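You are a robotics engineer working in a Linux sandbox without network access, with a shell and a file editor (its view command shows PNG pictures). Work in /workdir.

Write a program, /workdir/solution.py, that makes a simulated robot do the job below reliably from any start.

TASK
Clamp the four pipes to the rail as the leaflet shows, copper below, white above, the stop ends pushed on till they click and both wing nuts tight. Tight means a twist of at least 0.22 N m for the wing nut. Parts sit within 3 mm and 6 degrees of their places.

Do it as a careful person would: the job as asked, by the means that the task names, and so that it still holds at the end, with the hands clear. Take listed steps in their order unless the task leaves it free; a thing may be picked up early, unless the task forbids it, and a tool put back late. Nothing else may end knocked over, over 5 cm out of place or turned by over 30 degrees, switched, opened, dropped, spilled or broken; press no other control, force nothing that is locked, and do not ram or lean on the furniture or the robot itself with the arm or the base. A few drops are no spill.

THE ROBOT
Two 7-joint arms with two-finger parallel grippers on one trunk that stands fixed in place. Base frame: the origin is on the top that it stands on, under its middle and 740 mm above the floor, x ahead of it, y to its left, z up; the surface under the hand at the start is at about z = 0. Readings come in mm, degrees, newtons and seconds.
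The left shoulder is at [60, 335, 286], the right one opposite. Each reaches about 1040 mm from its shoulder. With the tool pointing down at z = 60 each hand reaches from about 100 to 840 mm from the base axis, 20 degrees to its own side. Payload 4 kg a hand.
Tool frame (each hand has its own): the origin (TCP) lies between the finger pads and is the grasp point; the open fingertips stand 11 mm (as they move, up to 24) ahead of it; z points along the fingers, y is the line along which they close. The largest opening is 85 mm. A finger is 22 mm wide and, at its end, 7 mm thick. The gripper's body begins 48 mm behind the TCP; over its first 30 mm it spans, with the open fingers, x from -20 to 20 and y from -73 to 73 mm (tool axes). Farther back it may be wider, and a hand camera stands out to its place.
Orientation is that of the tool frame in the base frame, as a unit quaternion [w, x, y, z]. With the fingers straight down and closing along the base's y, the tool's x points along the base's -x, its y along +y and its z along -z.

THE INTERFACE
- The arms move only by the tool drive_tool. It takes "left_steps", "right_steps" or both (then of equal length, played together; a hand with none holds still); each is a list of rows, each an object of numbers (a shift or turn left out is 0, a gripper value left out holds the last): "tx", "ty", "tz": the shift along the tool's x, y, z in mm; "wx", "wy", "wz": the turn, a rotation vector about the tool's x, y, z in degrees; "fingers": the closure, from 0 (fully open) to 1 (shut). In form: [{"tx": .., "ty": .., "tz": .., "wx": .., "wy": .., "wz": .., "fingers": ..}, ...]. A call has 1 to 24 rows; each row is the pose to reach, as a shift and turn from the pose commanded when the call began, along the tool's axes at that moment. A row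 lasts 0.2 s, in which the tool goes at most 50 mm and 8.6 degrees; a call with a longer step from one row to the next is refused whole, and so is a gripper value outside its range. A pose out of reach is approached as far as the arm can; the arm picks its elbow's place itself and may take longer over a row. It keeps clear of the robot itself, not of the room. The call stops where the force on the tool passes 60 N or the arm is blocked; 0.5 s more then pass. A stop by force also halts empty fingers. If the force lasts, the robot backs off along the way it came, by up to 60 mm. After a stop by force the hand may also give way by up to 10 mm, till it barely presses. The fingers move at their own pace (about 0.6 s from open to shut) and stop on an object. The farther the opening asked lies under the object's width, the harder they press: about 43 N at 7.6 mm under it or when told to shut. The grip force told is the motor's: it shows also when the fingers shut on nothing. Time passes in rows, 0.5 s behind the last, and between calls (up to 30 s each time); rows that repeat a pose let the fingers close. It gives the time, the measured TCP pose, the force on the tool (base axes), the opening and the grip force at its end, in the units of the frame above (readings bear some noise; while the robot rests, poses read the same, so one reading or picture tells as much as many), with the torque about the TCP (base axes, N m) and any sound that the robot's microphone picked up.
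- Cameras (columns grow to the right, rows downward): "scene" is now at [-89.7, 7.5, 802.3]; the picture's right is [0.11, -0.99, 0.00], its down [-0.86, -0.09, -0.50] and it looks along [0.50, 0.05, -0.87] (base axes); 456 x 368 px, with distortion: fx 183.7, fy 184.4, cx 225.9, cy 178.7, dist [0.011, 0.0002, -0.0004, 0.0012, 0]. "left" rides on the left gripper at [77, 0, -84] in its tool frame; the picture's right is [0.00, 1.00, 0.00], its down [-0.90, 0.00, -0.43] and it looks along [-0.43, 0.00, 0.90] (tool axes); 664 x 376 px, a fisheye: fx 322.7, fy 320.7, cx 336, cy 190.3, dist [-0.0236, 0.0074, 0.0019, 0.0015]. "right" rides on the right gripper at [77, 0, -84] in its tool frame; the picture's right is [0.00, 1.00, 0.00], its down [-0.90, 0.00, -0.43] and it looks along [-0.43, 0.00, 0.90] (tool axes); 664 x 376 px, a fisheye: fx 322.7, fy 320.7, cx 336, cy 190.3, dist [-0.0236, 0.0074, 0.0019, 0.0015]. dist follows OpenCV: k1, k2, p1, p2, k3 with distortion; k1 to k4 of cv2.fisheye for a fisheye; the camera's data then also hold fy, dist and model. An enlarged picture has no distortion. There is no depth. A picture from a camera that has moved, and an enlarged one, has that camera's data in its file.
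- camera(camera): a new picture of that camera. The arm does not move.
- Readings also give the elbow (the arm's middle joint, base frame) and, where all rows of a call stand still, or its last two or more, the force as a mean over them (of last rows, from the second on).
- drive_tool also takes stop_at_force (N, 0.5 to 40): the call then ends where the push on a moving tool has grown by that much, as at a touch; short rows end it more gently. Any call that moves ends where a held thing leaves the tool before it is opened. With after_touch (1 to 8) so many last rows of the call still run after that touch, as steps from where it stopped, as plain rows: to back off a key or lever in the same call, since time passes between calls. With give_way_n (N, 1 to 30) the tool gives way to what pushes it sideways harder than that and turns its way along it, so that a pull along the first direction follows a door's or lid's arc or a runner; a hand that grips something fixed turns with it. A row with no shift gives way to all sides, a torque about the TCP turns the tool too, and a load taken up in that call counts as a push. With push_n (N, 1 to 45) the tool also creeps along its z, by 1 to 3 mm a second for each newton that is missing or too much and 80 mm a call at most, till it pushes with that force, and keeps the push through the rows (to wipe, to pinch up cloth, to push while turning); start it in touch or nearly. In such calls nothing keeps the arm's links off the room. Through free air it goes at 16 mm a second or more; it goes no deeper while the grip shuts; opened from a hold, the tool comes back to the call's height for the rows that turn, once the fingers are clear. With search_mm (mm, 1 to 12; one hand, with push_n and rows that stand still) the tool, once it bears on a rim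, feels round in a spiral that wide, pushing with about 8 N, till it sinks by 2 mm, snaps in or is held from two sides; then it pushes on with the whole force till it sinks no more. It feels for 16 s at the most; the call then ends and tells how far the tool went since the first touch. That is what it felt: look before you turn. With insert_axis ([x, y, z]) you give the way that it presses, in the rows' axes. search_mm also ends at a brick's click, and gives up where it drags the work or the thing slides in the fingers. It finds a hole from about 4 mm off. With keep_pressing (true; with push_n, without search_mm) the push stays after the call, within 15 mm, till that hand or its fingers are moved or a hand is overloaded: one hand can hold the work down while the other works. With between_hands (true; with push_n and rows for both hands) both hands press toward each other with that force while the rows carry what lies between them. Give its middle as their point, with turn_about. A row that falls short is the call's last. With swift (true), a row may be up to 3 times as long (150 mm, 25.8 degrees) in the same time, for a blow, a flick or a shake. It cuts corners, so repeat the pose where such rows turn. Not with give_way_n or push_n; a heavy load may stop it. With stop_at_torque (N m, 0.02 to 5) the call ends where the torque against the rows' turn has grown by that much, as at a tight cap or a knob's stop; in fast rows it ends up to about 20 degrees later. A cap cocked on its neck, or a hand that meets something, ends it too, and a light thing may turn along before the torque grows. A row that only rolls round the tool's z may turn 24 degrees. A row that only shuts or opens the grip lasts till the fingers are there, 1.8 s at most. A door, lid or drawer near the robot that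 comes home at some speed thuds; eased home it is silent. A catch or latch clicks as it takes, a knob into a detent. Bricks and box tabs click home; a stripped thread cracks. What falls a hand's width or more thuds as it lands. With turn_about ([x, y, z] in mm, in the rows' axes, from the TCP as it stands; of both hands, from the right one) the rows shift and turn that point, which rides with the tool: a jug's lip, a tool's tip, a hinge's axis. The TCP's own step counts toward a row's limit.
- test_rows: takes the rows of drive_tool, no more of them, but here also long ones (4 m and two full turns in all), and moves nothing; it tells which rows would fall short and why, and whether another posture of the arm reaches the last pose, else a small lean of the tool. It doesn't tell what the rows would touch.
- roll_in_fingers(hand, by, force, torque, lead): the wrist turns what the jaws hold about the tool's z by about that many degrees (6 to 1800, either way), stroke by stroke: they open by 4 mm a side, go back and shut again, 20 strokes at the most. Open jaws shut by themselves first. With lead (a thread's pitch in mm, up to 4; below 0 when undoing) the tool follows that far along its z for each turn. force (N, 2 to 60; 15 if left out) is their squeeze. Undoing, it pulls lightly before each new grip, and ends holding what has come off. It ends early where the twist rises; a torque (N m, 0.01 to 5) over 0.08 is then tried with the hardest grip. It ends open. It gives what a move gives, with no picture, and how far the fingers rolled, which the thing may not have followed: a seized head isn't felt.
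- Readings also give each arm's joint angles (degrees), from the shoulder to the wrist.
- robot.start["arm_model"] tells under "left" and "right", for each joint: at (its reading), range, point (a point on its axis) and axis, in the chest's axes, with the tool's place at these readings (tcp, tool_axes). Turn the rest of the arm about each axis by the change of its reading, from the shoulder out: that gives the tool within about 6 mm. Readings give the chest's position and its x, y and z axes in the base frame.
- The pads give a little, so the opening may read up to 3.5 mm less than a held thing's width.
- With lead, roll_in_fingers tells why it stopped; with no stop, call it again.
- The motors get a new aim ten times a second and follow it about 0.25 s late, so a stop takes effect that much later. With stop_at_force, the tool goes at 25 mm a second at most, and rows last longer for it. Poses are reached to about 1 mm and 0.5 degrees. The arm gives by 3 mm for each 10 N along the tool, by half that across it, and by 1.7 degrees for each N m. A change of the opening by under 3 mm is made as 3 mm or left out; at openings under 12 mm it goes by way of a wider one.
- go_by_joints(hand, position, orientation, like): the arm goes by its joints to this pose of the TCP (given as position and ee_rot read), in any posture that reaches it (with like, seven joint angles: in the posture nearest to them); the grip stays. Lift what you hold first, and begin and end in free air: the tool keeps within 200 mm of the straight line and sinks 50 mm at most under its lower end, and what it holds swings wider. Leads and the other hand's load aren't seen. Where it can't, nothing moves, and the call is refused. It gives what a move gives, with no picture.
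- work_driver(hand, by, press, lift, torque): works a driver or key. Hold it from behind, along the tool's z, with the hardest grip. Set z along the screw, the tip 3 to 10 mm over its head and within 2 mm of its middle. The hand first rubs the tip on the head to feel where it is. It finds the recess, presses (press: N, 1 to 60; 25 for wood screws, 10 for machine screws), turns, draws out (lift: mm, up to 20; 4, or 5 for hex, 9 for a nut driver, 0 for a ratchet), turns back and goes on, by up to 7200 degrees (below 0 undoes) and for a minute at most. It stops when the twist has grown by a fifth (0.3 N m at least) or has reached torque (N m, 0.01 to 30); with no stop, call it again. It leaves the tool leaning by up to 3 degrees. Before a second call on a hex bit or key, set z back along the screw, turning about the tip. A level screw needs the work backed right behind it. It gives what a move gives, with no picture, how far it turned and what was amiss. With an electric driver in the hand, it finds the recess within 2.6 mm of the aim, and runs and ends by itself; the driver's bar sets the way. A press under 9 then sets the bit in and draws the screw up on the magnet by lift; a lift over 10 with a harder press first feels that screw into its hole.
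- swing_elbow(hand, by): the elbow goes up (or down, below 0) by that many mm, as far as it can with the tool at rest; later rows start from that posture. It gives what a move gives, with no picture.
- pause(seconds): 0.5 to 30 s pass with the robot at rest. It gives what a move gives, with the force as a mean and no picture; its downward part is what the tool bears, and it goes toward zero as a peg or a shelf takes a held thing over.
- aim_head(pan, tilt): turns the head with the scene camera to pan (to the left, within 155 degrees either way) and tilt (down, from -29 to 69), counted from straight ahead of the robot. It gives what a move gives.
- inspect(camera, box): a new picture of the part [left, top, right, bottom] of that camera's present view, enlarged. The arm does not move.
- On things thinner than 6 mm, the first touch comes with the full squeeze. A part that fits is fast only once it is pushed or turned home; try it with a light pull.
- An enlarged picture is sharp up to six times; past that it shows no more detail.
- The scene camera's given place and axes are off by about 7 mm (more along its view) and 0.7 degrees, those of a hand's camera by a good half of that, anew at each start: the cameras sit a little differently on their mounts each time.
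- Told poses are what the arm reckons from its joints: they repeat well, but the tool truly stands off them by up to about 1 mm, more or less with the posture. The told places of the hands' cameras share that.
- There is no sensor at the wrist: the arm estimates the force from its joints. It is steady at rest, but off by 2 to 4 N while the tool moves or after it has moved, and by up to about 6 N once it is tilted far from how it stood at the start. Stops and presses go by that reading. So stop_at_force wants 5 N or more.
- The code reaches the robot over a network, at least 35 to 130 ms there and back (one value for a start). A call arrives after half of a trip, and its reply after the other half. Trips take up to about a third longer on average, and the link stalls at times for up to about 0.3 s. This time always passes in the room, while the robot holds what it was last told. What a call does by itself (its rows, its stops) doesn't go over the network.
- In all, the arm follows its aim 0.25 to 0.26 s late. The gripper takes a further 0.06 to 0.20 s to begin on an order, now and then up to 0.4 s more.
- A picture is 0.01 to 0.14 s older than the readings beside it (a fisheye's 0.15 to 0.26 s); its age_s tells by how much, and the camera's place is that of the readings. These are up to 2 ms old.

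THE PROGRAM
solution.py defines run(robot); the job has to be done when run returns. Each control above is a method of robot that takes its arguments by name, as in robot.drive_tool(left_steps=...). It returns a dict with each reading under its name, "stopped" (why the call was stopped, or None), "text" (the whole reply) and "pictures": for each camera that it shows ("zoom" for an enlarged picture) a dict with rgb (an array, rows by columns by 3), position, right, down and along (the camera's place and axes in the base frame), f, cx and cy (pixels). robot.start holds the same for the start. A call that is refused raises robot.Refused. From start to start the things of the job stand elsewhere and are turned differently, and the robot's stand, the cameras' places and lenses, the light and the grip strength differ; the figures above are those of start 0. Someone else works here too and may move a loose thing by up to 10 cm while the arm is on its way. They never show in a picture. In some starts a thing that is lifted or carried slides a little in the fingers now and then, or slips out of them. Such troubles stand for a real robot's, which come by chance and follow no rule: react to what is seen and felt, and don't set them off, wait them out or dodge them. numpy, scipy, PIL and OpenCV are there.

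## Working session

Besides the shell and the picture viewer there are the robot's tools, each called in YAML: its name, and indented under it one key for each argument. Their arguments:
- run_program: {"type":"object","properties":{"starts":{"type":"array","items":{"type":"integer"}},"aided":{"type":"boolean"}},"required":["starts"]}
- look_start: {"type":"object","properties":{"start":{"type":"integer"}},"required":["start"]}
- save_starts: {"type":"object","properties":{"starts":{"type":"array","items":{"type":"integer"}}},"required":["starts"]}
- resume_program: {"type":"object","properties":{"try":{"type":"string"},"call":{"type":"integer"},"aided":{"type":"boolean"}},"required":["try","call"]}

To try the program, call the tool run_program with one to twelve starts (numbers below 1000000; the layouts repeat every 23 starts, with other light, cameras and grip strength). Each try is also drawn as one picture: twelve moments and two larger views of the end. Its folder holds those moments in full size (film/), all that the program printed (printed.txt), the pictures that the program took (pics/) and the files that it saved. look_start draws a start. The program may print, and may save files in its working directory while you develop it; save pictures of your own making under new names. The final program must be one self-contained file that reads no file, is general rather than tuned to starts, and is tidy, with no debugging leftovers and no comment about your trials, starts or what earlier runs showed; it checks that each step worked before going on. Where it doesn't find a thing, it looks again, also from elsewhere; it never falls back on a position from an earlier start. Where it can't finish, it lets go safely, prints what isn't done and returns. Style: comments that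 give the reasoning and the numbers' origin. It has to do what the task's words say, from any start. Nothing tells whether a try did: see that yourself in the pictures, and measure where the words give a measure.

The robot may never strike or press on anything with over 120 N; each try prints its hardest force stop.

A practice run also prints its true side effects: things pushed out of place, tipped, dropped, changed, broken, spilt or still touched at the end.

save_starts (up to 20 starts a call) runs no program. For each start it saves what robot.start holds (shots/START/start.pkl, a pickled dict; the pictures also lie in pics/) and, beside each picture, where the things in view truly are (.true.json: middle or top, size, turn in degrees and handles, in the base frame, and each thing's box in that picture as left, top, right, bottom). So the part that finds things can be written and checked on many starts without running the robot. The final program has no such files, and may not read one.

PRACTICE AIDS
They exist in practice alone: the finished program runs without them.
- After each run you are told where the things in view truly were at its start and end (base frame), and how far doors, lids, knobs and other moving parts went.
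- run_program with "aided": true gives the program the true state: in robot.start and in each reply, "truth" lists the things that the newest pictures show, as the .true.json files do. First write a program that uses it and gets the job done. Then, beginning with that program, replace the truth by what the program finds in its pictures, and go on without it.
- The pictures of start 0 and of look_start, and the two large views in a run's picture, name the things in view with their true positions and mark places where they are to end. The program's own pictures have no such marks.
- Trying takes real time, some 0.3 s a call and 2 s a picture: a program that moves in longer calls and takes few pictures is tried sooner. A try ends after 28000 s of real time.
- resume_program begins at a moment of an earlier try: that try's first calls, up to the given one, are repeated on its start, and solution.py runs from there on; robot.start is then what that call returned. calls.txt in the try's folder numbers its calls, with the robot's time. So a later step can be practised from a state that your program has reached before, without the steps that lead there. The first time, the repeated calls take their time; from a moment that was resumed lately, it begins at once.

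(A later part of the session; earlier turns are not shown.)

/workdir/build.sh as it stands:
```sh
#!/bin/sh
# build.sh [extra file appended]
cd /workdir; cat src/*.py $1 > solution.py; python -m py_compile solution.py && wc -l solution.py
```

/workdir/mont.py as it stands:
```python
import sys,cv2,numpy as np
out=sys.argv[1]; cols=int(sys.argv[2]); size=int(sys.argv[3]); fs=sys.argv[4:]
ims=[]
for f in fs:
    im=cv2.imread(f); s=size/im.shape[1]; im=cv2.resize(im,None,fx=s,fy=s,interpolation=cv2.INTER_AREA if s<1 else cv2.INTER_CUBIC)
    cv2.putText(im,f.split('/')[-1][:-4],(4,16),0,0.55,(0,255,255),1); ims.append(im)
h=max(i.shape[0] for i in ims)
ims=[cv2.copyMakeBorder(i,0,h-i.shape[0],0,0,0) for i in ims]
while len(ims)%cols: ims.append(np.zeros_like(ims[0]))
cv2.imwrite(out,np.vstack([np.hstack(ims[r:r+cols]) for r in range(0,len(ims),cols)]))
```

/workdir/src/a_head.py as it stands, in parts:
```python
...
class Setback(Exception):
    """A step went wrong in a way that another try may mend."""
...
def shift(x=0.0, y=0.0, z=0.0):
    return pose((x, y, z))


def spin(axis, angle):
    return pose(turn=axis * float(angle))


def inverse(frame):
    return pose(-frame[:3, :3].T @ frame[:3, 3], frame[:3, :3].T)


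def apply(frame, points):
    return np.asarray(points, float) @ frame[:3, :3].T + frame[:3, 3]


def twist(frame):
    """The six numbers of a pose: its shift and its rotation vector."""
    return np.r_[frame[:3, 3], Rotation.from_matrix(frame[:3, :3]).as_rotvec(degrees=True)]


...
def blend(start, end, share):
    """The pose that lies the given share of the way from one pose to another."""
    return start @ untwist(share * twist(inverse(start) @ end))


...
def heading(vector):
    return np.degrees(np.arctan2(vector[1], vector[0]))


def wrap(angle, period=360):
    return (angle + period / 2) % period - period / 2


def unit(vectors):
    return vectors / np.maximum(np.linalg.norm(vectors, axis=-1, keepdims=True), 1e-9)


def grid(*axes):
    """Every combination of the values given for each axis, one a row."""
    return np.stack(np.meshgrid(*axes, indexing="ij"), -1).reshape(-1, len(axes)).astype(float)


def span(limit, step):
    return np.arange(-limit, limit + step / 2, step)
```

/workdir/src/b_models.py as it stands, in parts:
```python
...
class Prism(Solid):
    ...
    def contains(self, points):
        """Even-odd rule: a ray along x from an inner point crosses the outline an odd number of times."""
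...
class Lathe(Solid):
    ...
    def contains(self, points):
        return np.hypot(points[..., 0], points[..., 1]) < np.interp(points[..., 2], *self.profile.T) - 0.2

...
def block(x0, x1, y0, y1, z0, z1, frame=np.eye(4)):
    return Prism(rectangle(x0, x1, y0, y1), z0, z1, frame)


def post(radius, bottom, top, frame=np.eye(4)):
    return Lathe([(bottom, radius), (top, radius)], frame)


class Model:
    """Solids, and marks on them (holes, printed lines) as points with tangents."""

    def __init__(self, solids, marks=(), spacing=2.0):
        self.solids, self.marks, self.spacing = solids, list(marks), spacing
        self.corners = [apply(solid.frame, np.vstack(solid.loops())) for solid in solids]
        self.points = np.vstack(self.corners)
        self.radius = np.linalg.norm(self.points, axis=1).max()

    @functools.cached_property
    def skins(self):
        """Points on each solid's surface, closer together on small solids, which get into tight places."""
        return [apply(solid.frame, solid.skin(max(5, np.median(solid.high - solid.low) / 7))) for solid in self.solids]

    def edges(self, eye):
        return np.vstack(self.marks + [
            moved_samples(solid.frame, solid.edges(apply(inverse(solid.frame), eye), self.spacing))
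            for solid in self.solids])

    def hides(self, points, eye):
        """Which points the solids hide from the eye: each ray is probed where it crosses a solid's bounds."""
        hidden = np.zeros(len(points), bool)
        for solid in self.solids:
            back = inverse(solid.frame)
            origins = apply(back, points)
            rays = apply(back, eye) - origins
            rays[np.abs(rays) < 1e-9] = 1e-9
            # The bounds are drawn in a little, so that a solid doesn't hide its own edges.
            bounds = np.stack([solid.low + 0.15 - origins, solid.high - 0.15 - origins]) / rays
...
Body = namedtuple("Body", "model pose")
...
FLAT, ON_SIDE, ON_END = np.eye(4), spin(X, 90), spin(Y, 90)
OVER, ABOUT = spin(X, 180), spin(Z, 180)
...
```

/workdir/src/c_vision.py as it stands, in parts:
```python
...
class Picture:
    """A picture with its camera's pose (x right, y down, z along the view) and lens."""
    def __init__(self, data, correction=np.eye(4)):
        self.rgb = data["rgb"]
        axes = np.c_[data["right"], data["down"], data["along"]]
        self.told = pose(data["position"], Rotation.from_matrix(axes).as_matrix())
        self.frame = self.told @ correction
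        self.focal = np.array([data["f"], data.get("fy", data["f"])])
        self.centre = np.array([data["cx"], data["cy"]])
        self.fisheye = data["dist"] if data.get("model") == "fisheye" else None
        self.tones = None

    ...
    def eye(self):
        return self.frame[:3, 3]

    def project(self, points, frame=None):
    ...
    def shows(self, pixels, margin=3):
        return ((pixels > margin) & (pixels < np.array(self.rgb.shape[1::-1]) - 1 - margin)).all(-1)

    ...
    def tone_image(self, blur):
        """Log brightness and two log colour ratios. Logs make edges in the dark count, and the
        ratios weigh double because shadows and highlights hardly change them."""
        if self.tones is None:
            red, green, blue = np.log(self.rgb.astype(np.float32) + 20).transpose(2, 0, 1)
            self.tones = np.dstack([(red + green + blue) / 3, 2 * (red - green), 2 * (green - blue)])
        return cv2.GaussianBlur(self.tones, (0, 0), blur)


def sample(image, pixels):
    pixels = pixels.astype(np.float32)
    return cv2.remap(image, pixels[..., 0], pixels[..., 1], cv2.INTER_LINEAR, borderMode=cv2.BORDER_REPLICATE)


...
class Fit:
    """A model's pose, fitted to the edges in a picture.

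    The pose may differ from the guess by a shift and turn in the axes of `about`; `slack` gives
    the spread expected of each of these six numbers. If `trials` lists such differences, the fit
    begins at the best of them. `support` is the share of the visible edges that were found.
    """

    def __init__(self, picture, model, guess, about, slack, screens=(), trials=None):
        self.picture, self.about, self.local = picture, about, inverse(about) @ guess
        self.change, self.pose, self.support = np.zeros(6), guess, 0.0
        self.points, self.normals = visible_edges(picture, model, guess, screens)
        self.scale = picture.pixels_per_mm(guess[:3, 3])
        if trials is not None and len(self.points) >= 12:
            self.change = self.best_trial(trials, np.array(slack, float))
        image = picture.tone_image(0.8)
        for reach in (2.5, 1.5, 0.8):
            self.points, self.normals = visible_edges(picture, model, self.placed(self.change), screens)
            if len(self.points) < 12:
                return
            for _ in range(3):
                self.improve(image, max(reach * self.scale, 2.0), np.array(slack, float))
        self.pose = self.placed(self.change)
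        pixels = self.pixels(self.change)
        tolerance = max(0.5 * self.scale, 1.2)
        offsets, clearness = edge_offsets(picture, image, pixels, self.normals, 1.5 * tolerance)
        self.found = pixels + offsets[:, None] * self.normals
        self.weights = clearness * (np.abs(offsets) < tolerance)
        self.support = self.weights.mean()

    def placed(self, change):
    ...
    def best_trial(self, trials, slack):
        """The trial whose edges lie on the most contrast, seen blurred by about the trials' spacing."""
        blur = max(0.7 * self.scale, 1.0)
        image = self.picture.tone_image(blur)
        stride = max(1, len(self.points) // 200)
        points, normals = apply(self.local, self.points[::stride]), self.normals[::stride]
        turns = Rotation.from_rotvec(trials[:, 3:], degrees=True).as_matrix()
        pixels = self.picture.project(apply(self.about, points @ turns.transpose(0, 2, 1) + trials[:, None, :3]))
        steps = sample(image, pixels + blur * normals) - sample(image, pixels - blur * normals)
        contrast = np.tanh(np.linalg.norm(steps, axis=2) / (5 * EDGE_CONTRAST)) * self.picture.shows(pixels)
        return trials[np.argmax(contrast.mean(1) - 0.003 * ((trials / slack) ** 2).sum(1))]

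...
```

```bash
cd /workdir; cat > src/d_maps.py <<'E'
# ------------------------------------------------------------- finding things on the table

CELL = 1.5                                  # mm; about a pixel of a survey picture
MAP_CORNER = np.array([-300.0, -700.0])     # the map covers all that the hands can reach
GROUND = grid(np.arange(-700, 700, CELL), np.arange(-300, 1000, CELL), [0])[:, [1, 0, 2]].reshape(934, -1, 3)


def to_cells(points):
    return (np.asarray(points)[..., :2] - MAP_CORNER) / CELL


def disc(radius):
    return cv2.getStructuringElement(cv2.MORPH_ELLIPSE, (2 * round(radius / CELL) + 1,) * 2)


def largest_outline(mask):
    outlines = cv2.findContours(mask.astype(np.uint8), cv2.RETR_EXTERNAL, cv2.CHAIN_APPROX_SIMPLE)[0]
    return cv2.convexHull(max(outlines, key=cv2.contourArea)) if outlines else None


def halo(points, margin, count=48):
    """Points spread evenly along a loop that runs round the given ones at a margin."""
    angles = np.linspace(0, 2 * np.pi, 25)
    ways = np.c_[np.cos(angles), np.sin(angles)]
    loop = points[(points @ ways.T).argmax(0)] + margin * ways
    lengths = np.r_[0, np.cumsum(np.linalg.norm(np.diff(loop, axis=0), axis=1))]
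    stations = np.linspace(0, lengths[-1], count, endpoint=False)
    return np.c_[np.interp(stations, lengths, loop[:, 0]), np.interp(stations, lengths, loop[:, 1])]


class View:
    """A wide picture, laid flat on the table's plane and sorted into colours."""

    def __init__(self, picture, screens):
        self.picture, self.eye = picture, picture.eye
        pixels = picture.project(GROUND)
        # The fisheye's rim is dark, and flatter than 53 degrees things hide each other.
        self.open = (picture.shows(pixels) & (np.linalg.norm(pixels - picture.centre, axis=2) < 330)
                     & (np.linalg.norm(GROUND[..., :2] - self.eye[:2], axis=2) < 1.3 * self.eye[2])).astype(np.uint8)
        for body in screens:
            self.cover(body)
        logs = np.log(cv2.GaussianBlur(picture.rgb.astype(np.float32), (0, 0), 0.6) + 8)
        tones = np.dstack([logs.mean(2), -np.diff(logs, axis=2)])
        # The wood's own colour takes out the cast of the light and the camera. Against it, grey lies
        # at -0.19 in log red over green and at -0.38 in log green over blue.
        woody = cv2.inRange(tones, (4.2, 0.1, 0.25), (6, 0.45, 0.8)) > 0
        wood = np.median(tones[woody], axis=0) if woody.any() else np.float32([4.9, 0.21, 0.39])
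        light, red, warm = sample(tones - wood, pixels).transpose(2, 0, 1)
        green = (red < -0.25) & (red - warm / 2 < -0.18)
        grey = (0.19 * red + 0.38 * warm < -0.09) & ~green
        self.colours = {
            "wood": (np.abs(red) < 0.12) & (warm > -0.15) & (warm < 0.25) & (light > -0.9),
            "green": green, "grey": grey & (light > -1.3), "dark": (grey | (light < -1.6)) & ~green & (light < -0.2),
            "light": grey & (light > -0.45), "copper": red > 0.25, "yellow": (warm > 0.3) & (np.abs(red) < 0.25)}

    def flat(self, points):
        """The cells in front of which the camera sees these points."""
        heights = self.eye[2] - points[:, 2:]
        return to_cells(self.eye[:2] + (points[:, :2] - self.eye[:2]) * self.eye[2] / heights)

    def cover(self, body, margin=4):
        """Leave out what a known body hides."""
        for skin in body.model.skins:
            points = apply(body.pose, skin)
            points = points[points[:, 2] < self.eye[2] - 25]
            if len(points):
                outline = cv2.convexHull(self.flat(points).round().astype(np.int32))
                cv2.fillConvexPoly(self.open, outline, 0)
                cv2.polylines(self.open, [outline], True, 0, round(2 * margin / CELL))

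    def share(self, colour):
        return (self.colours[colour] & (self.open > 0)).astype(np.float32)

    def seeds(self, colour, region):
        """The middles of the colour's blobs: where it is denser than round about."""
        share = self.share(colour) * region
        density = cv2.GaussianBlur(share, (0, 0), 9 / CELL) - 0.5 * cv2.blur(share, (round(90 / CELL),) * 2)
        return np.argwhere((density > 0.2) & (density == cv2.dilate(density, disc(18))))[:, ::-1]

    def match(self, kind, rest, seed, shares):
        """The pose near a seed in which a thing's outline is best filled with its colour, and free of
        it outside; and the difference of the two shares, as a score."""
        anchor = np.zeros(3) if kind.yellow is None else kind.yellow.mean(0)
        spot = seed * CELL + MAP_CORNER
        spot = spot + (self.eye[:2] - spot) * apply(rest, anchor)[2] / self.eye[2]
        reach = 0.6 * kind.model.radius if kind.yellow is None else 8
        steps = grid(*[span(reach, max(reach / 8, 1.5))] * 2)
        radius = np.linalg.norm(apply(rest, kind.model.points - anchor)[:, :2] - rest[:2, 3], axis=1).max()
        best = (0.0, None)
        for yaw in np.arange(0, 360, min(15, np.degrees(7 / radius))):
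            place = spin(Z, yaw) @ rest
            place[:2, 3] += spot - apply(place, anchor)[:2]

            def mean(share, cells):
                return sample(share, cells + steps[:, None] / CELL).mean(1)

            scores = (mean(shares[0], self.flat(apply(place, kind.model.core)))
                      - mean(shares[0], halo(self.flat(apply(place, kind.model.points)), 4 / CELL)))
            if kind.yellow is not None:
                scores *= np.minimum(2 * mean(shares[1], self.flat(apply(place, (kind.yellow + anchor) / 2))), 1)
            if scores.max() > best[0]:
                best = (scores.max(), shift(*steps[scores.argmax()]) @ place)
        return best

    def find(self, kinds, region, least=0.42):
        """The things of these kinds in the region, best first; each hides its place from the later ones."""
        matches = []
        for kind in kinds:
            shares = self.share(kind.colour), self.share("yellow")
            for seed in self.seeds(kind.colour if kind.yellow is None else "yellow", region):
                rests = [self.match(kind, rest, seed, shares) for rest in kind.rests]
                score = max(score for score, _ in rests)
                if score > least:
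                    matches.append((score, kind, [place for value, place in rests if value > 0.75 * score]))
        found = []
        for score, kind, guesses in sorted(matches, key=lambda match: -match[0]):
            if sample(self.open, self.flat(apply(guesses[0], kind.model.core))[None]).mean() > 0.6:
                fit = best_fit(self.picture, kind, guesses)
                found.append(Part(kind, fit.pose, score * fit.support))
                self.cover(found[-1].body)
        return found


class Part:
    """A thing on the table; `trust` says from 0 to 1 how well it has been recognised."""

    def __init__(self, kind, place, trust):
        self.kind, self.pose, self.trust = kind, place, trust

    @property
    def body(self):
        return Body(self.kind.model, self.pose)


def best_fit(picture, kind, guesses, screens=(), reach=4):
    """The best fit of a thing that rests on something level, from guesses and their half turns."""
    turn = np.degrees(reach / kind.model.radius)
    trials = grid(span(reach, 1.3), span(reach, 1.3), [0], [0], [0], span(turn, turn / 2))
    fits = [Fit(picture, kind.model, pose(guess[:3, 3], spin(Z, yaw)[:3, :3] @ guess[:3, :3]), shift(*guess[:3, 3]),
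                [reach, reach, 0.15, 0.1, 0.1, 2 * turn], screens, trials)
            for guess in guesses for yaw in ((0, 180) if kind.yellow is None else (0,))]
    return max(fits, key=lambda fit: fit.merit)


E
python - <<'E'
s=open('/workdir/src/b_models.py').read()
s=s.replace('''    def edges(self, eye):
        return np.vstack(self.marks''','''    @functools.cached_property
    def core(self):
        """Some 80 points spread through the solids."""
        points = np.random.default_rng(0).uniform(self.points.min(0), self.points.max(0), (4000, 3))
        inside = np.zeros(len(points), bool)
        for solid in self.solids:
            local = apply(inverse(solid.frame), points)
            inside |= (solid.distance(local) < 0) & solid.contains(local)
        return points[inside][:80]

    def edges(self, eye):
        return np.vstack(self.marks''')
open('/workdir/src/b_models.py','w').write(s)
s=open('/workdir/src/c_vision.py').read()
s=s.replace("self.change, self.pose, self.support = np.zeros(6), guess, 0.0","self.change, self.pose, self.support, self.merit = np.zeros(6), guess, 0.0, -np.inf")
s=s.replace("        self.support = self.weights.mean()\n","        self.support, self.merit = self.weights.mean(), (self.weights - 0.6).sum()\n")
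s=s.replace("`support` is the share of the visible edges that were found.\n","`support` is the share of the visible edges that were found;\n    `merit` also counts how many they are, so as to choose among ways in which a thing may lie.\n")
s=s.replace('''        if self.tones is None:
            red, green, blue = np.log(self.rgb.astype(np.float32) + 20).transpose(2, 0, 1)
            self.tones = np.dstack([(red + green + blue) / 3, 2 * (red - green), 2 * (green - blue)])
        return cv2.GaussianBlur(self.tones, (0, 0), blur)''','''        if blur not in self.tones:
            red, green, blue = np.log(self.rgb.astype(np.float32) + 20).transpose(2, 0, 1)
            tones = np.dstack([(red + green + blue) / 3, 2 * (red - green), 2 * (green - blue)])
            self.tones[blur] = cv2.GaussianBlur(tones, (0, 0), blur)
        return self.tones[blur]''')
s=s.replace("self.tones = None","self.tones = {}").replace("blur = max(0.7 * self.scale, 1.0)","blur = max(round(0.7 * self.scale), 1)")
open('/workdir/src/c_vision.py','w').write(s)
E
cat > src/e_arms.py <<'E'
# -------------------------------------------------------------------------------- arms

def tool_pose(position, yaw, pitch=0.0):
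    """Fingers down, with the camera behind them looking toward `yaw`; they lean that way by `pitch`."""
    return pose(position, Z * yaw) @ spin(Y, 180 - pitch)


def yaw_and_pitch(tool):
    yaw = heading(tool[:3, 1]) - 90
    return yaw, np.degrees(np.arctan2(tool[:3, 2] @ spin(Z, yaw)[:3, 0], -tool[2, 2]))


# The fingers swing as they close: the closure, and how far the tips stand ahead of the TCP, by opening.
OPENINGS = (0, 21.7, 29.4, 38.4, 51.1, 68.5, 85.2)
CLOSURES = (1, 0.75, 0.65, 0.55, 0.4, 0.2, 0)
TIPS = (24.1, 24.2, 24, 22.9, 21, 17, 11)
WIDE_OPEN, SHUT = 85, 0
PAD = 11.0      # half a finger's width


def tip(opening):
    return np.interp(opening, OPENINGS, TIPS)


@functools.lru_cache(None)
def hand_model(opening):
    """Fingers, knuckles, body, camera and wrist in the tool's frame."""
    inner, end = opening / 2, tip(opening)
    solids = [block(-20, 20, -73, 73, -80, -48), post(43, -138, -80), block(-54, 92, -14, 14, -121, -85),
              block(-46, 78, -48, 48, -170, -138), post(48, -355, -170)]
    for turn in (FLAT, ABOUT):
        solids += [block(-PAD, PAD, inner, inner + 6.5, end - 7, end, turn),
                   block(-PAD, PAD, inner, inner + 13, end - 38, end - 7, turn),
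                   block(-20, 20, inner, inner + 28, -48, end - 38, turn)]
    return Model(solids)


@functools.lru_cache(None)
def hand_points(opening):
    return np.vstack(hand_model(opening).skins)


WRIST, UPPER_ARM, FOREARM = 310.0, 420.8, 314.4     # from the arm model's joints


class Arm:
    """One arm with its hand and camera."""

    def __init__(self, robot, readings, side):
        self.robot, self.readings, self.side = robot, readings, side
        self.sign = 1 if side == "left" else -1
        self.shoulder = np.r_[robot.start["arm_model"][side]["point"][0][:2], 0] + robot.start["chest position"]
        self.aim = self.pose            # the pose last commanded, from which rows count
        self.lens = robot.start["pictures"][side]
        self.mount = inverse(self.pose) @ Picture(self.lens).told
        self.correction = np.eye(4)     # of the camera's pose, from the calibration
        self.rail = None                # the rail's pose as this arm reckons it
        self.load = None                # the part in the hand, with its pose in the tool's frame

    def call(self, control, **arguments):
        reply = getattr(self.robot, control)(**arguments)
        self.readings.update(reply)
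        return reply

    def read(self, name):
        return np.array(self.readings[f"{self.side}_{name}"], float)

    @property
    def pose(self):
        return pose(self.read("position"), Rotation.from_quat(np.roll(self.read("ee_rot"), -1)).as_matrix())

    @property
    def opening(self):
        return round(float(self.read("width")))

    @property
    def hand(self):
        return Body(hand_model(self.opening), self.pose)

    def row(self, goal, opening=None):
        row = dict(zip(("tx", "ty", "tz", "wx", "wy", "wz"), twist(inverse(self.aim) @ goal).tolist()))
        return row if opening is None else dict(row, fingers=float(np.interp(opening, OPENINGS, CLOSURES)))

    def drive(self, path, opening=None, **options):
        """Follow a list of poses, and end at rest. Returns the reply, which tells of a stop."""
        poses = []
        for start, end in zip([self.aim] + path, path):
            distance, angle = gap(start, end)
            count = int(max(distance / 48, angle / 8.3)) + 1
            poses += [blend(start, end, (i + 1) / count) for i in range(count)]
        # 20 rows turn by less than half a turn, so that their rotation vectors don't wrap round.
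        for first in range(0, len(poses), 20):
            chunk = poses[first:first + 20]
            rows = [self.row(goal, opening) for goal in chunk + chunk[-1:]]
            reply = self.call("drive_tool", **{f"{self.side}_steps": rows}, **options)
            self.follow(chunk[-1], reply)
            if reply["stopped"]:
                break
        return reply

    def follow(self, goal, reply):
        """Keep track of the commanded pose, which isn't told. A stop leaves it about where the tool
        is. In free air the measured pose is blended in, as errors in the rows' axes would add up."""
        way = goal[:3, 3] - self.aim[:3, 3]
        if reply["stopped"] and gap(self.aim, goal)[1] < 1:
            self.aim = shift(*unit(way) * (unit(way) @ (self.pose - self.aim)[:3, 3])) @ self.aim
        else:
            self.aim = goal
        distance, angle = gap(self.aim, self.pose)
        if np.linalg.norm(self.read("wrist_force")) < 8 and (distance > 4 or angle > 2):
            self.aim = self.pose
        elif np.linalg.norm(self.read("wrist_force")) < 4 and not reply["stopped"]:
            self.aim = blend(self.aim, self.pose, 0.4)

    def move(self, path, opening=None):
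        """Follow a path through free air."""
        reply = self.drive(path, opening)
        distance, angle = gap(self.pose, path[-1])
        if reply["stopped"] or distance > 6 or angle > 3:
            self.aim = self.pose
            raise Setback(f"the {self.side} arm didn't arrive: {reply['stopped'] or 'out of reach'}")

    def grip(self, opening):
        """Only move the fingers; such a row lasts till they are there."""
        self.call("drive_tool", **{f"{self.side}_steps": [{"fingers": self.row(self.aim, opening)["fingers"]}]})

    def reaches(self, path):
        try:
            reply = self.robot.test_rows(**{f"{self.side}_steps": [self.row(goal) for goal in path]})
        except self.robot.Refused:
            return False
        return "every row is in reach" in reply["text"]

    def posture(self, tool):
        """With the elbow up: what it costs to hold a pose, and the last joint's angle from its stop."""
        line = apply(tool, -WRIST * Z) - self.shoulder
        length = np.linalg.norm(line)
        along = np.clip((UPPER_ARM ** 2 - FOREARM ** 2 + length ** 2) / (2 * length), -UPPER_ARM, UPPER_ARM)
        elbow = along * unit(line) + np.sqrt(UPPER_ARM ** 2 - along ** 2) * unit(Z - line * line[2] / length ** 2)
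        forearm = unit(line - elbow) @ tool[:3, :3]
        bend, roll = np.degrees(np.arccos(forearm[2])), heading(-forearm) % 360
        # The joints' ranges allow 243 to 735 mm from shoulder to wrist, a bend of the wrist of 117
        # degrees and a roll of 175 either way. A straight wrist has to spin to follow the tool.
        margins = np.array([length - 243, 735 - length, 125 - bend, bend + 15, 185 - abs(roll - 180)])
        if margins.min() < 0:
            return np.inf, roll
        return 6 * (np.maximum(1 - margins / (70, 60, 25, 40, 45), 0) ** 2).sum(), roll

    def look(self):
        return Picture(self.call("camera", camera=self.side)["pictures"][self.side], self.correction)

    def look_at(self, body, margin=12):
        """An enlarged picture of a body and a margin round it."""
        pixels = Picture(self.lens).project(apply(body.pose, body.model.points), self.pose @ self.mount @ self.correction)
        size = np.array(self.lens["rgb"].shape[1::-1])
        scale = self.lens["f"] / np.linalg.norm((self.pose @ self.mount - body.pose)[:3, 3])
        low = np.clip(pixels.min(0) - margin * scale, 0, size - 110)
        high = np.clip(pixels.max(0) + margin * scale, low + 110, size)     # sharp up to six times
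        reply = self.call("inspect", camera=self.side, box=[int(value) for value in (*low, *high)])
        return Picture(reply["pictures"]["zoom"], self.correction)


E
cat > x_survey.py <<'E'
def run(robot):
    readings=dict(robot.start)
    arms=[Arm(robot,readings,s) for s in ('left','right')]
    def go(a,p,yaw,pitch):
        goal=tool_pose(p,yaw,pitch)
        y0,p0=yaw_and_pitch(a.aim)
        r0,r1=a.posture(a.aim)[1],a.posture(goal)[1]
        d=wrap(yaw-y0); d+=360*round((r1-r0-d)/360)
        path=[tool_pose(a.aim[:3,3]+(goal-a.aim)[:3,3]*k,y0+d*k,p0+(pitch-p0)*k) for k in (.25,.5,.75,1)]
        r=robot.test_rows(**{a.side+'_steps':[a.row(g) for g in path]})
        print(a.side,p,yaw,pitch,a.posture(goal),r['text'][:300] if 'every row' not in r['text'] else '')
        try: a.move(path)
        except Setback as e: print(e)
        print('   ',readings['time_s'],a.read('joint angles'),a.read('elbow'),twist(inverse(goal)@a.pose).round(1))
    import pickle
    out=[]
    for a in arms[::-1]: go(a,(400,560*a.sign,380),a.sign*-150,0)
    for a in arms:
        s=a.sign
        for p,yaw,pitch in (((600,140*s,330),180,-5),((300,300*s,380),180,-15),((20,190*s,380),180,-15),((220,60*s,380),90*s,-15)):
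            go(a,p,yaw,pitch); d=a.call('camera',camera=a.side)['pictures'][a.side]; out.append((d,a.pose))
        go(a,(400,560*a.sign,380),a.sign*-150,0)
    pickle.dump(out,open('views.pkl','wb'))
E
./build.sh x_survey.py
```

```text
843 solution.py
```

run_program:
  starts: [3,5]

```text
start 3: the program ran to its end; ended at 47 s after 34 calls; force stops 0; side effects: none; picture: runs/016_start3/film.png
truly, at the start (base frame, mm): green clamp half middle [228.0, 73.0, 10.0], turned -108.0 degrees; black middle clamp middle [144.0, -6.0, 22.0], turned -15.0 degrees; green clamp half middle [128.0, 100.0, 10.0], turned 130.0 degrees; clamp cover plate middle [70.0, 184.0, 16.0], turned 139.0 degrees; green clamp half middle [130.0, 241.0, 10.0], turned 51.0 degrees; black middle clamp middle [-141.0, 0.0, 22.0], turned -157.0 degrees; green clamp half middle [-64.0, 106.0, 10.0], turned 121.0 degrees; clamp cover plate middle [18.0, 228.0, 16.0], turned 139.0 degrees; copper pipe length middle [491.0, -287.0, 25.0], turned 126.0 degrees; copper pipe length middle [527.0, -335.0, 25.0], turned 126.0 degrees; white pipe length middle [562.0, -384.0, 25.0], turned 126.0 degrees; white pipe length middle [597.0, -432.0, 25.0], turned 126.0 degrees; wing nut middle [48.0, -115.0, 9.0], turned -174.0 degrees; wing nut middle [489.0, -131.0, 9.0], turned -117.0 degrees; pipe stop end middle [589.0, -141.0, 14.0], turned -130.0 degrees; pipe stop end middle [335.0, -311.0, 14.0], turned 22.0 degrees
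truly, at the end (base frame, mm): green clamp half middle [228.0, 73.0, 10.0], turned -108.0 degrees; black middle clamp middle [144.0, -6.0, 22.0], turned -15.0 degrees; green clamp half middle [128.0, 100.0, 10.0], turned 130.0 degrees; clamp cover plate middle [70.0, 184.0, 16.0], turned 139.0 degrees; green clamp half middle [130.0, 241.0, 10.0], turned 51.0 degrees; black middle clamp middle [-141.0, 0.0, 22.0], turned -157.0 degrees; green clamp half middle [-64.0, 106.0, 10.0], turned 121.0 degrees; clamp cover plate middle [18.0, 228.0, 16.0], turned 139.0 degrees; copper pipe length middle [491.0, -287.0, 25.0], turned 126.0 degrees; copper pipe length middle [527.0, -335.0, 25.0], turned 126.0 degrees; white pipe length middle [562.0, -384.0, 25.0], turned 126.0 degrees; white pipe length middle [597.0, -432.0, 25.0], turned 126.0 degrees; wing nut middle [48.0, -115.0, 9.0], turned -174.0 degrees; wing nut middle [489.0, -131.0, 9.0], turned -117.0 degrees; pipe stop end middle [589.0, -141.0, 14.0], turned -130.0 degrees; pipe stop end middle [335.0, -311.0, 14.0], turned 22.0 degrees
ight hand would fall short: row 4 (row 4: joint 6, 7 at its end (1 is at the shoulder); short by 33.0 mm and 129.0 degrees; another posture of the arm reaches the last pose)
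    7.3 [-52.6  14.9 -24.9  77.2   6.   89.2  -1.5] [ 119.1 -418.   693.1] [-0.1  0.5  0.1  0.2 -0.1 -0.1]
left (400, 560, 380) -150 0 (np.float64(0.0), np.float64(175.9149823526224)) left hand would fall short: row 4 (row 4: joint 6, 7 at its end (1 is at the shoulder); short by 47.0 mm and 125.0 degrees; another posture of the arm reaches the last pose)
    14.6 [-22.6  13.2  15.3  78.1  -3.3  89.2   7.5] [148.1 373.  694.9] [ 0.4  0.3 -0.6  0.3 -0.1 -0.1]
left (600, 140, 330) 180 -5 (np.float64(0.0), np.float64(200.38583182965425)) 
    18.1 [ 18.8  33.8  -2.9  55.8   3.3  86.  -21.2] [283.2 259.  636. ] [-0.7  0.5  0.6 -0.  -0.3  0.1]
left (300, 300, 380) 180 -15 (np.float64(0.0), np.float64(190.9963336493611)) 
    20.7 [ 11.5 -21.3   0.4 111.3   3.3  75.1 -11.5] [-89.  365.9 678.1] [-0.6  0.4  0.5  0.2  0.2  0. ]
left (20, 190, 380) 180 -15 (np.float64(0.0), np.float64(309.9455491573803)) 
    23.4 [  7.8 -52.1 -31.5 108.5 -17.1 104.6 -37.8] [-270.   381.   542.2] [-0.4 -0.3  0.5  0.1  0.1 -0.1]
left (220, 60, 380) 90 -15 (np.float64(0.0), np.float64(138.19180011028737)) 
    26.8 [ 36.1  -9.  -10.9 102.9 -12.3  74.9  45.1] [  9.1 373.8 700.9] [ 0.1 -0.1 -0.1  0.2  0.2  0. ]
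left (400, 560, 380) -150 0 (np.float64(0.0), np.float64(175.9149823526224)) 
    31.0 [-10.5  14.2  32.2  78.5  -7.4  89.7  12. ] [163.8 356.1 692.9] [ 0.4  0.1  0.9 -0.1 -0.3 -0. ]
right (600, -140, 330) 180 -5 (np.float64(0.0), np.float64(159.61416817034575)) 
    34.5 [  4.7  37.6 -35.3  55.1  23.3  88.5 -33.1] [ 314.2 -315.9  621. ] [-0.5 -0.6  0.9 -0.  -0.2  0.2]
right (300, -300, 380) 180 -15 (np.float64(0.0), np.float64(169.0036663506389)) 
    37.1 [-27.3 -23.3 -19.6 110.5 -10.1  76.7   9.4] [ -92.1 -258.   672. ] [-0.5  0.7 -0.2  0.  -0.1 -0.1]
right (20, -190, 380) 180 -15 (np.float64(0.0), np.float64(50.054450842619666)) 
    39.7 [-16.2 -62.2 -19.6 108.8 -20.3 114.8  -6.8] [-300.  -231.   479.8] [ 0.5  1.   0.1 -0.1 -0.1 -0.1]
right (220, -60, 380) -90 -15 (np.float64(0.0), np.float64(221.80819988971263)) 
    43.2 [  7.5 -10.3 -33.1 102.2 -17.5  77.   52. ] [ -17.1 -347.1  699. ] [ 0.2  0.  -0.4  0.   0.1 -0.2]
right (400, -560, 380) 150 0 (np.float64(0.0), np.float64(184.0850176473776)) 
    47.4 [-29.7  13.2   6.3  78.   -1.6  89.    5.8] [ 141.1 -382.8  694.9] [ 0.4  0.   0.5  0.2 -0.1  0.1]

start 5: the program ran to its end; ended at 51 s after 34 calls; force stops 0; side effects: none; picture: runs/016_start5/film.png
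truly, at the start (base frame, mm): green clamp half middle [522.0, 95.0, 10.0], turned -42.0 degrees; black middle clamp middle [356.0, 82.0, 22.0], turned -47.0 degrees; green clamp half middle [162.0, 35.0, 10.0], turned 94.0 degrees; clamp cover plate middle [243.0, 219.0, 16.0], turned 112.0 degrees; green clamp half middle [296.0, 142.0, 10.0], turned 112.0 degrees; black middle clamp middle [372.0, 270.0, 22.0], turned -171.0 degrees; green clamp half middle [62.0, 120.0, 10.0], turned 154.0 degrees; clamp cover plate middle [218.0, 283.0, 16.0], turned 112.0 degrees; copper pipe length middle [675.0, -241.0, 25.0], turned 154.0 degrees; copper pipe length middle [729.0, -268.0, 25.0], turned 154.0 degrees; white pipe length middle [783.0, -295.0, 25.0], turned 154.0 degrees; white pipe length middle [837.0, -321.0, 25.0], turned 154.0 degrees; wing nut middle [606.0, -24.0, 9.0], turned 163.0 degrees; wing nut middle [335.0, -35.0, 9.0], turned 29.0 degrees; pipe stop end middle [491.0, -12.0, 14.0], turned 73.0 degrees; pipe stop end middle [267.0, -99.0, 14.0], turned 11.0 degrees
truly, at the end (base frame, mm): green clamp half middle [522.0, 95.0, 10.0], turned -42.0 degrees; black middle clamp middle [356.0, 82.0, 22.0], turned -47.0 degrees; green clamp half middle [162.0, 35.0, 10.0], turned 94.0 degrees; clamp cover plate middle [243.0, 219.0, 16.0], turned 112.0 degrees; green clamp half middle [296.0, 142.0, 10.0], turned 112.0 degrees; black middle clamp middle [372.0, 270.0, 22.0], turned -171.0 degrees; green clamp half middle [62.0, 120.0, 10.0], turned 154.0 degrees; clamp cover plate middle [218.0, 283.0, 16.0], turned 112.0 degrees; copper pipe length middle [675.0, -241.0, 25.0], turned 154.0 degrees; copper pipe length middle [729.0, -268.0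, 25.0], turned 154.0 degrees; white pipe length middle [783.0, -295.0, 25.0], turned 154.0 degrees; white pipe length middle [837.0, -321.0, 25.0], turned 154.0 degrees; wing nut middle [606.0, -24.0, 9.0], turned 163.0 degrees; wing nut middle [335.0, -35.0, 9.0], turned 29.0 degrees; pipe stop end middle [491.0, -12.0, 14.0], turned 73.0 degrees; pipe stop end middle [267.0, -99.0, 14.0], turned 11.0 degrees
2998)) right hand would fall short: row 4 (row 4: joint 6, 7 at its end (1 is at the shoulder); short by 35.0 mm and 128.0 degrees; another posture of the arm reaches the last pose)
    7.4 [-36.8  13.3  -3.4  77.7   0.8  89.    3.6] [ 134.1 -391.9  695. ] [-0.2  0.1 -0.3 -0.   0.  -0.1]
left (400, 560, 380) -150 0 (np.float64(0.0), np.float64(175.9343674642023)) left hand would fall short: row 4 (row 4: joint 6, 7 at its end (1 is at the shoulder); short by 42.0 mm and 126.0 degrees; another posture of the arm reaches the last pose)
    14.9 [-33.6  13.1   1.   78.   -0.3  88.9   4.4] [137.1 387.  695.9] [-0.4 -0.5 -0.1 -0.1 -0.  -0.2]
left (600, 140, 330) 180 -5 (np.float64(0.0), np.float64(200.3915531675097)) 
    19.1 [ 12.3  34.8 -16.7  55.3  11.6  86.7 -26.1] [294.1 284.1 631.9] [ 0.1 -0.7 -0.2  0.1 -0.2  0. ]
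left (300, 300, 380) 180 -15 (np.float64(0.0), np.float64(191.02577378578928)) 
    22.6 [ -3.1 -21.2  -7.3 110.9  -1.7  75.3  -4.1] [-93.  327.  677.9] [-0.1 -0.1  0.5 -0.1  0.1 -0.2]
left (20, 190, 380) 180 -15 (np.float64(0.0), np.float64(309.9023147882026)) 
    25.4 [ -2.8 -57.  -26.8 108.7 -19.2 108.9 -24.2] [-294.9  319.   512. ] [-0.6 -0.5  1.   0.2  0.1  0.1]
left (220, 60, 380) 90 -15 (np.float64(0.0), np.float64(138.18823538834988)) 
    28.9 [ 22.   -9.1 -22.1 102.5 -14.8  75.8  48.4] [ -1.9 361.2 701.1] [ 0.3 -0.3  0.6 -0.2  0.1  0.1]
left (400, 560, 380) -150 0 (np.float64(0.0), np.float64(175.9343674642023)) 
    33.5 [-19.1  13.3  20.2  78.3  -4.4  89.1   8.7] [150.9 367.9 695.1] [ 0.2 -0.3 -0.2  0.1  0.  -0.1]
right (600, -140, 330) 180 -5 (np.float64(0.0), np.float64(159.6278780544221)) 
    37.0 [ 11.1  35.1 -20.   55.7  13.9  86.4 -27.8] [ 297.  -290.1  630.9] [-0.2 -0.3  1.1 -0.2  0.2  0.2]
right (300, -300, 380) 180 -15 (np.float64(0.0), np.float64(169.0458387524287)) 
    39.7 [ -8.7 -21.5  -9.8 110.8  -3.8  75.3  -0.2] [ -94. -312.  677.] [ 0.3  0.6  0.5  0.4  0.1 -0.2]
right (20, -190, 380) 180 -15 (np.float64(0.0), np.float64(50.05941360509)) 
    42.5 [ -6.6 -58.5 -24.8 108.7 -19.7 110.5 -19.2] [-299.  -294.   503.2] [ 0.1  0.5  0.2 -0.1  0.1 -0.2]
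right (220, -60, 380) -90 -15 (np.float64(0.0), np.float64(221.84128977953125)) 
    46.0 [ 17.4  -9.4 -25.3 102.5 -15.7  76.2  49.5] [  -6.  -357.   699.9] [-0.9  0.1  0.3  0.3  0.1  0. ]
right (400, -560, 380) 150 0 (np.float64(0.0), np.float64(184.0887548682998)) 
    50.5 [-23.5  13.1  14.6  78.3  -3.3  89.1   7.7] [ 145.9 -374.   695.1] [-0.4  1.3 -0.3  0.1 -0.   0.1]
```

```bash
cd /workdir; ls runs/016_start3/pics runs/016_start3/film | tr '\n' ' '; python mont.py pics/m1.png 3 660 $(ls runs/016_start3/pics/*.png | tail -8) runs/016_start3/film/$(ls runs/016_start3/film | sed -n 6p)
```

```text
runs/016_start3/film: 00_0s.png 01_7s.png 02_7s.png 03_15s.png 04_21s.png 05_27s.png 06_27s.png 07_34s.png 08_40s.png 09_47s.png 10_47s.png 11_47s.png  runs/016_start3/pics: 000_left.json 000_left.png 000_right.json 000_right.png 000_scene.json 000_scene.png 011_left.json 011_left.png 015_left.json 015_left.png 018_left.json 018_left.png 022_left.json 022_left.png 028_right.json 028_right.png 031_right.json 031_right.png 035_right.json 035_right.png 038_right.json 038_right.png 
```

View /workdir/pics/m1.png

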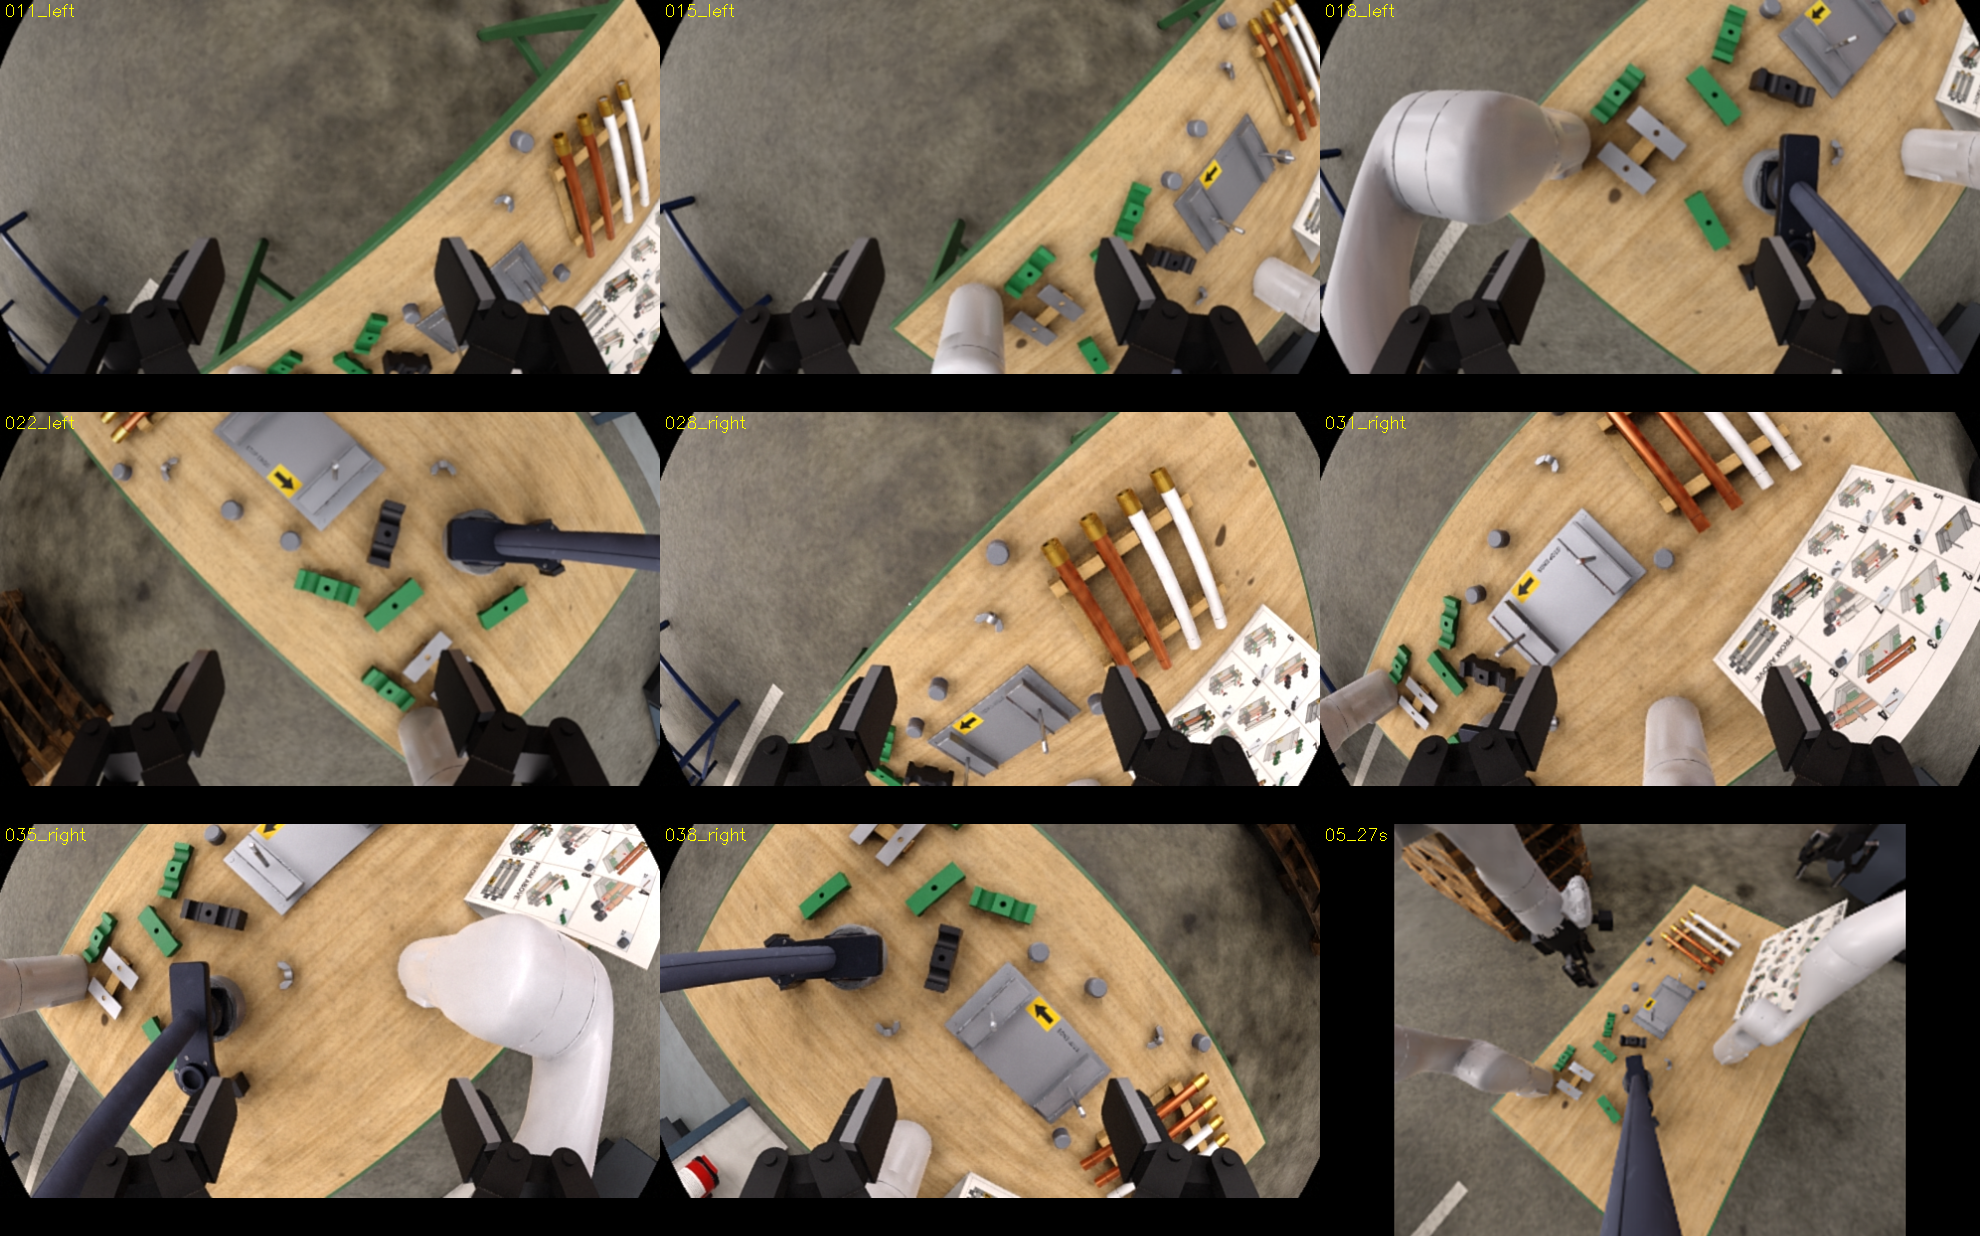

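```bash
cd /workdir; python - <<'E'
s=open('/workdir/src/e_arms.py').read()
s=s.replace('''        try:
            reply = self.robot.test_rows(**{f"{self.side}_steps": [self.row(goal) for goal in path]})
''','''        rows, last = [self.row(goal) for goal in path], np.zeros(3)
        for row in rows:    # past half a turn, the rotation vector has to run on rather than wrap round
            turn = np.array([row["wx"], row["wy"], row["wz"]])
            last = min(turn, turn - 360 * unit(turn), key=lambda choice: np.linalg.norm(choice - last))
            row.update(zip(("wx", "wy", "wz"), last.tolist()))
        try:
            reply = self.robot.test_rows(**{f"{self.side}_steps": rows})
''')
open('/workdir/src/e_arms.py','w').write(s)
s=open('/workdir/x_survey.py').read()
s=s.replace("""        r=robot.test_rows(**{a.side+'_steps':[a.row(g) for g in path]})
        print(a.side,p,yaw,pitch,a.posture(goal),r['text'][:300] if 'every row' not in r['text'] else '')""","""        print(a.side,p,yaw,pitch,np.round(a.posture(goal)),a.reaches(path))""")
s=s.replace("(((600,140*s,330),180,-5),((300,300*s,380),180,-15),((20,190*s,380),180,-15),((220,60*s,380),90*s,-15))","(((300,100*s,200),180,45),((120,170*s,260),-130*s,25),((-80,150*s,260),-90*s,20),((-120,150*s,200),-90*s,30),((-80,150*s,260),-90*s,20),((150,170*s,300),-130*s,0))")
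open('/workdir/x_survey.py','w').write(s)
E
./build.sh x_survey.py
```

```text
847 solution.py
```

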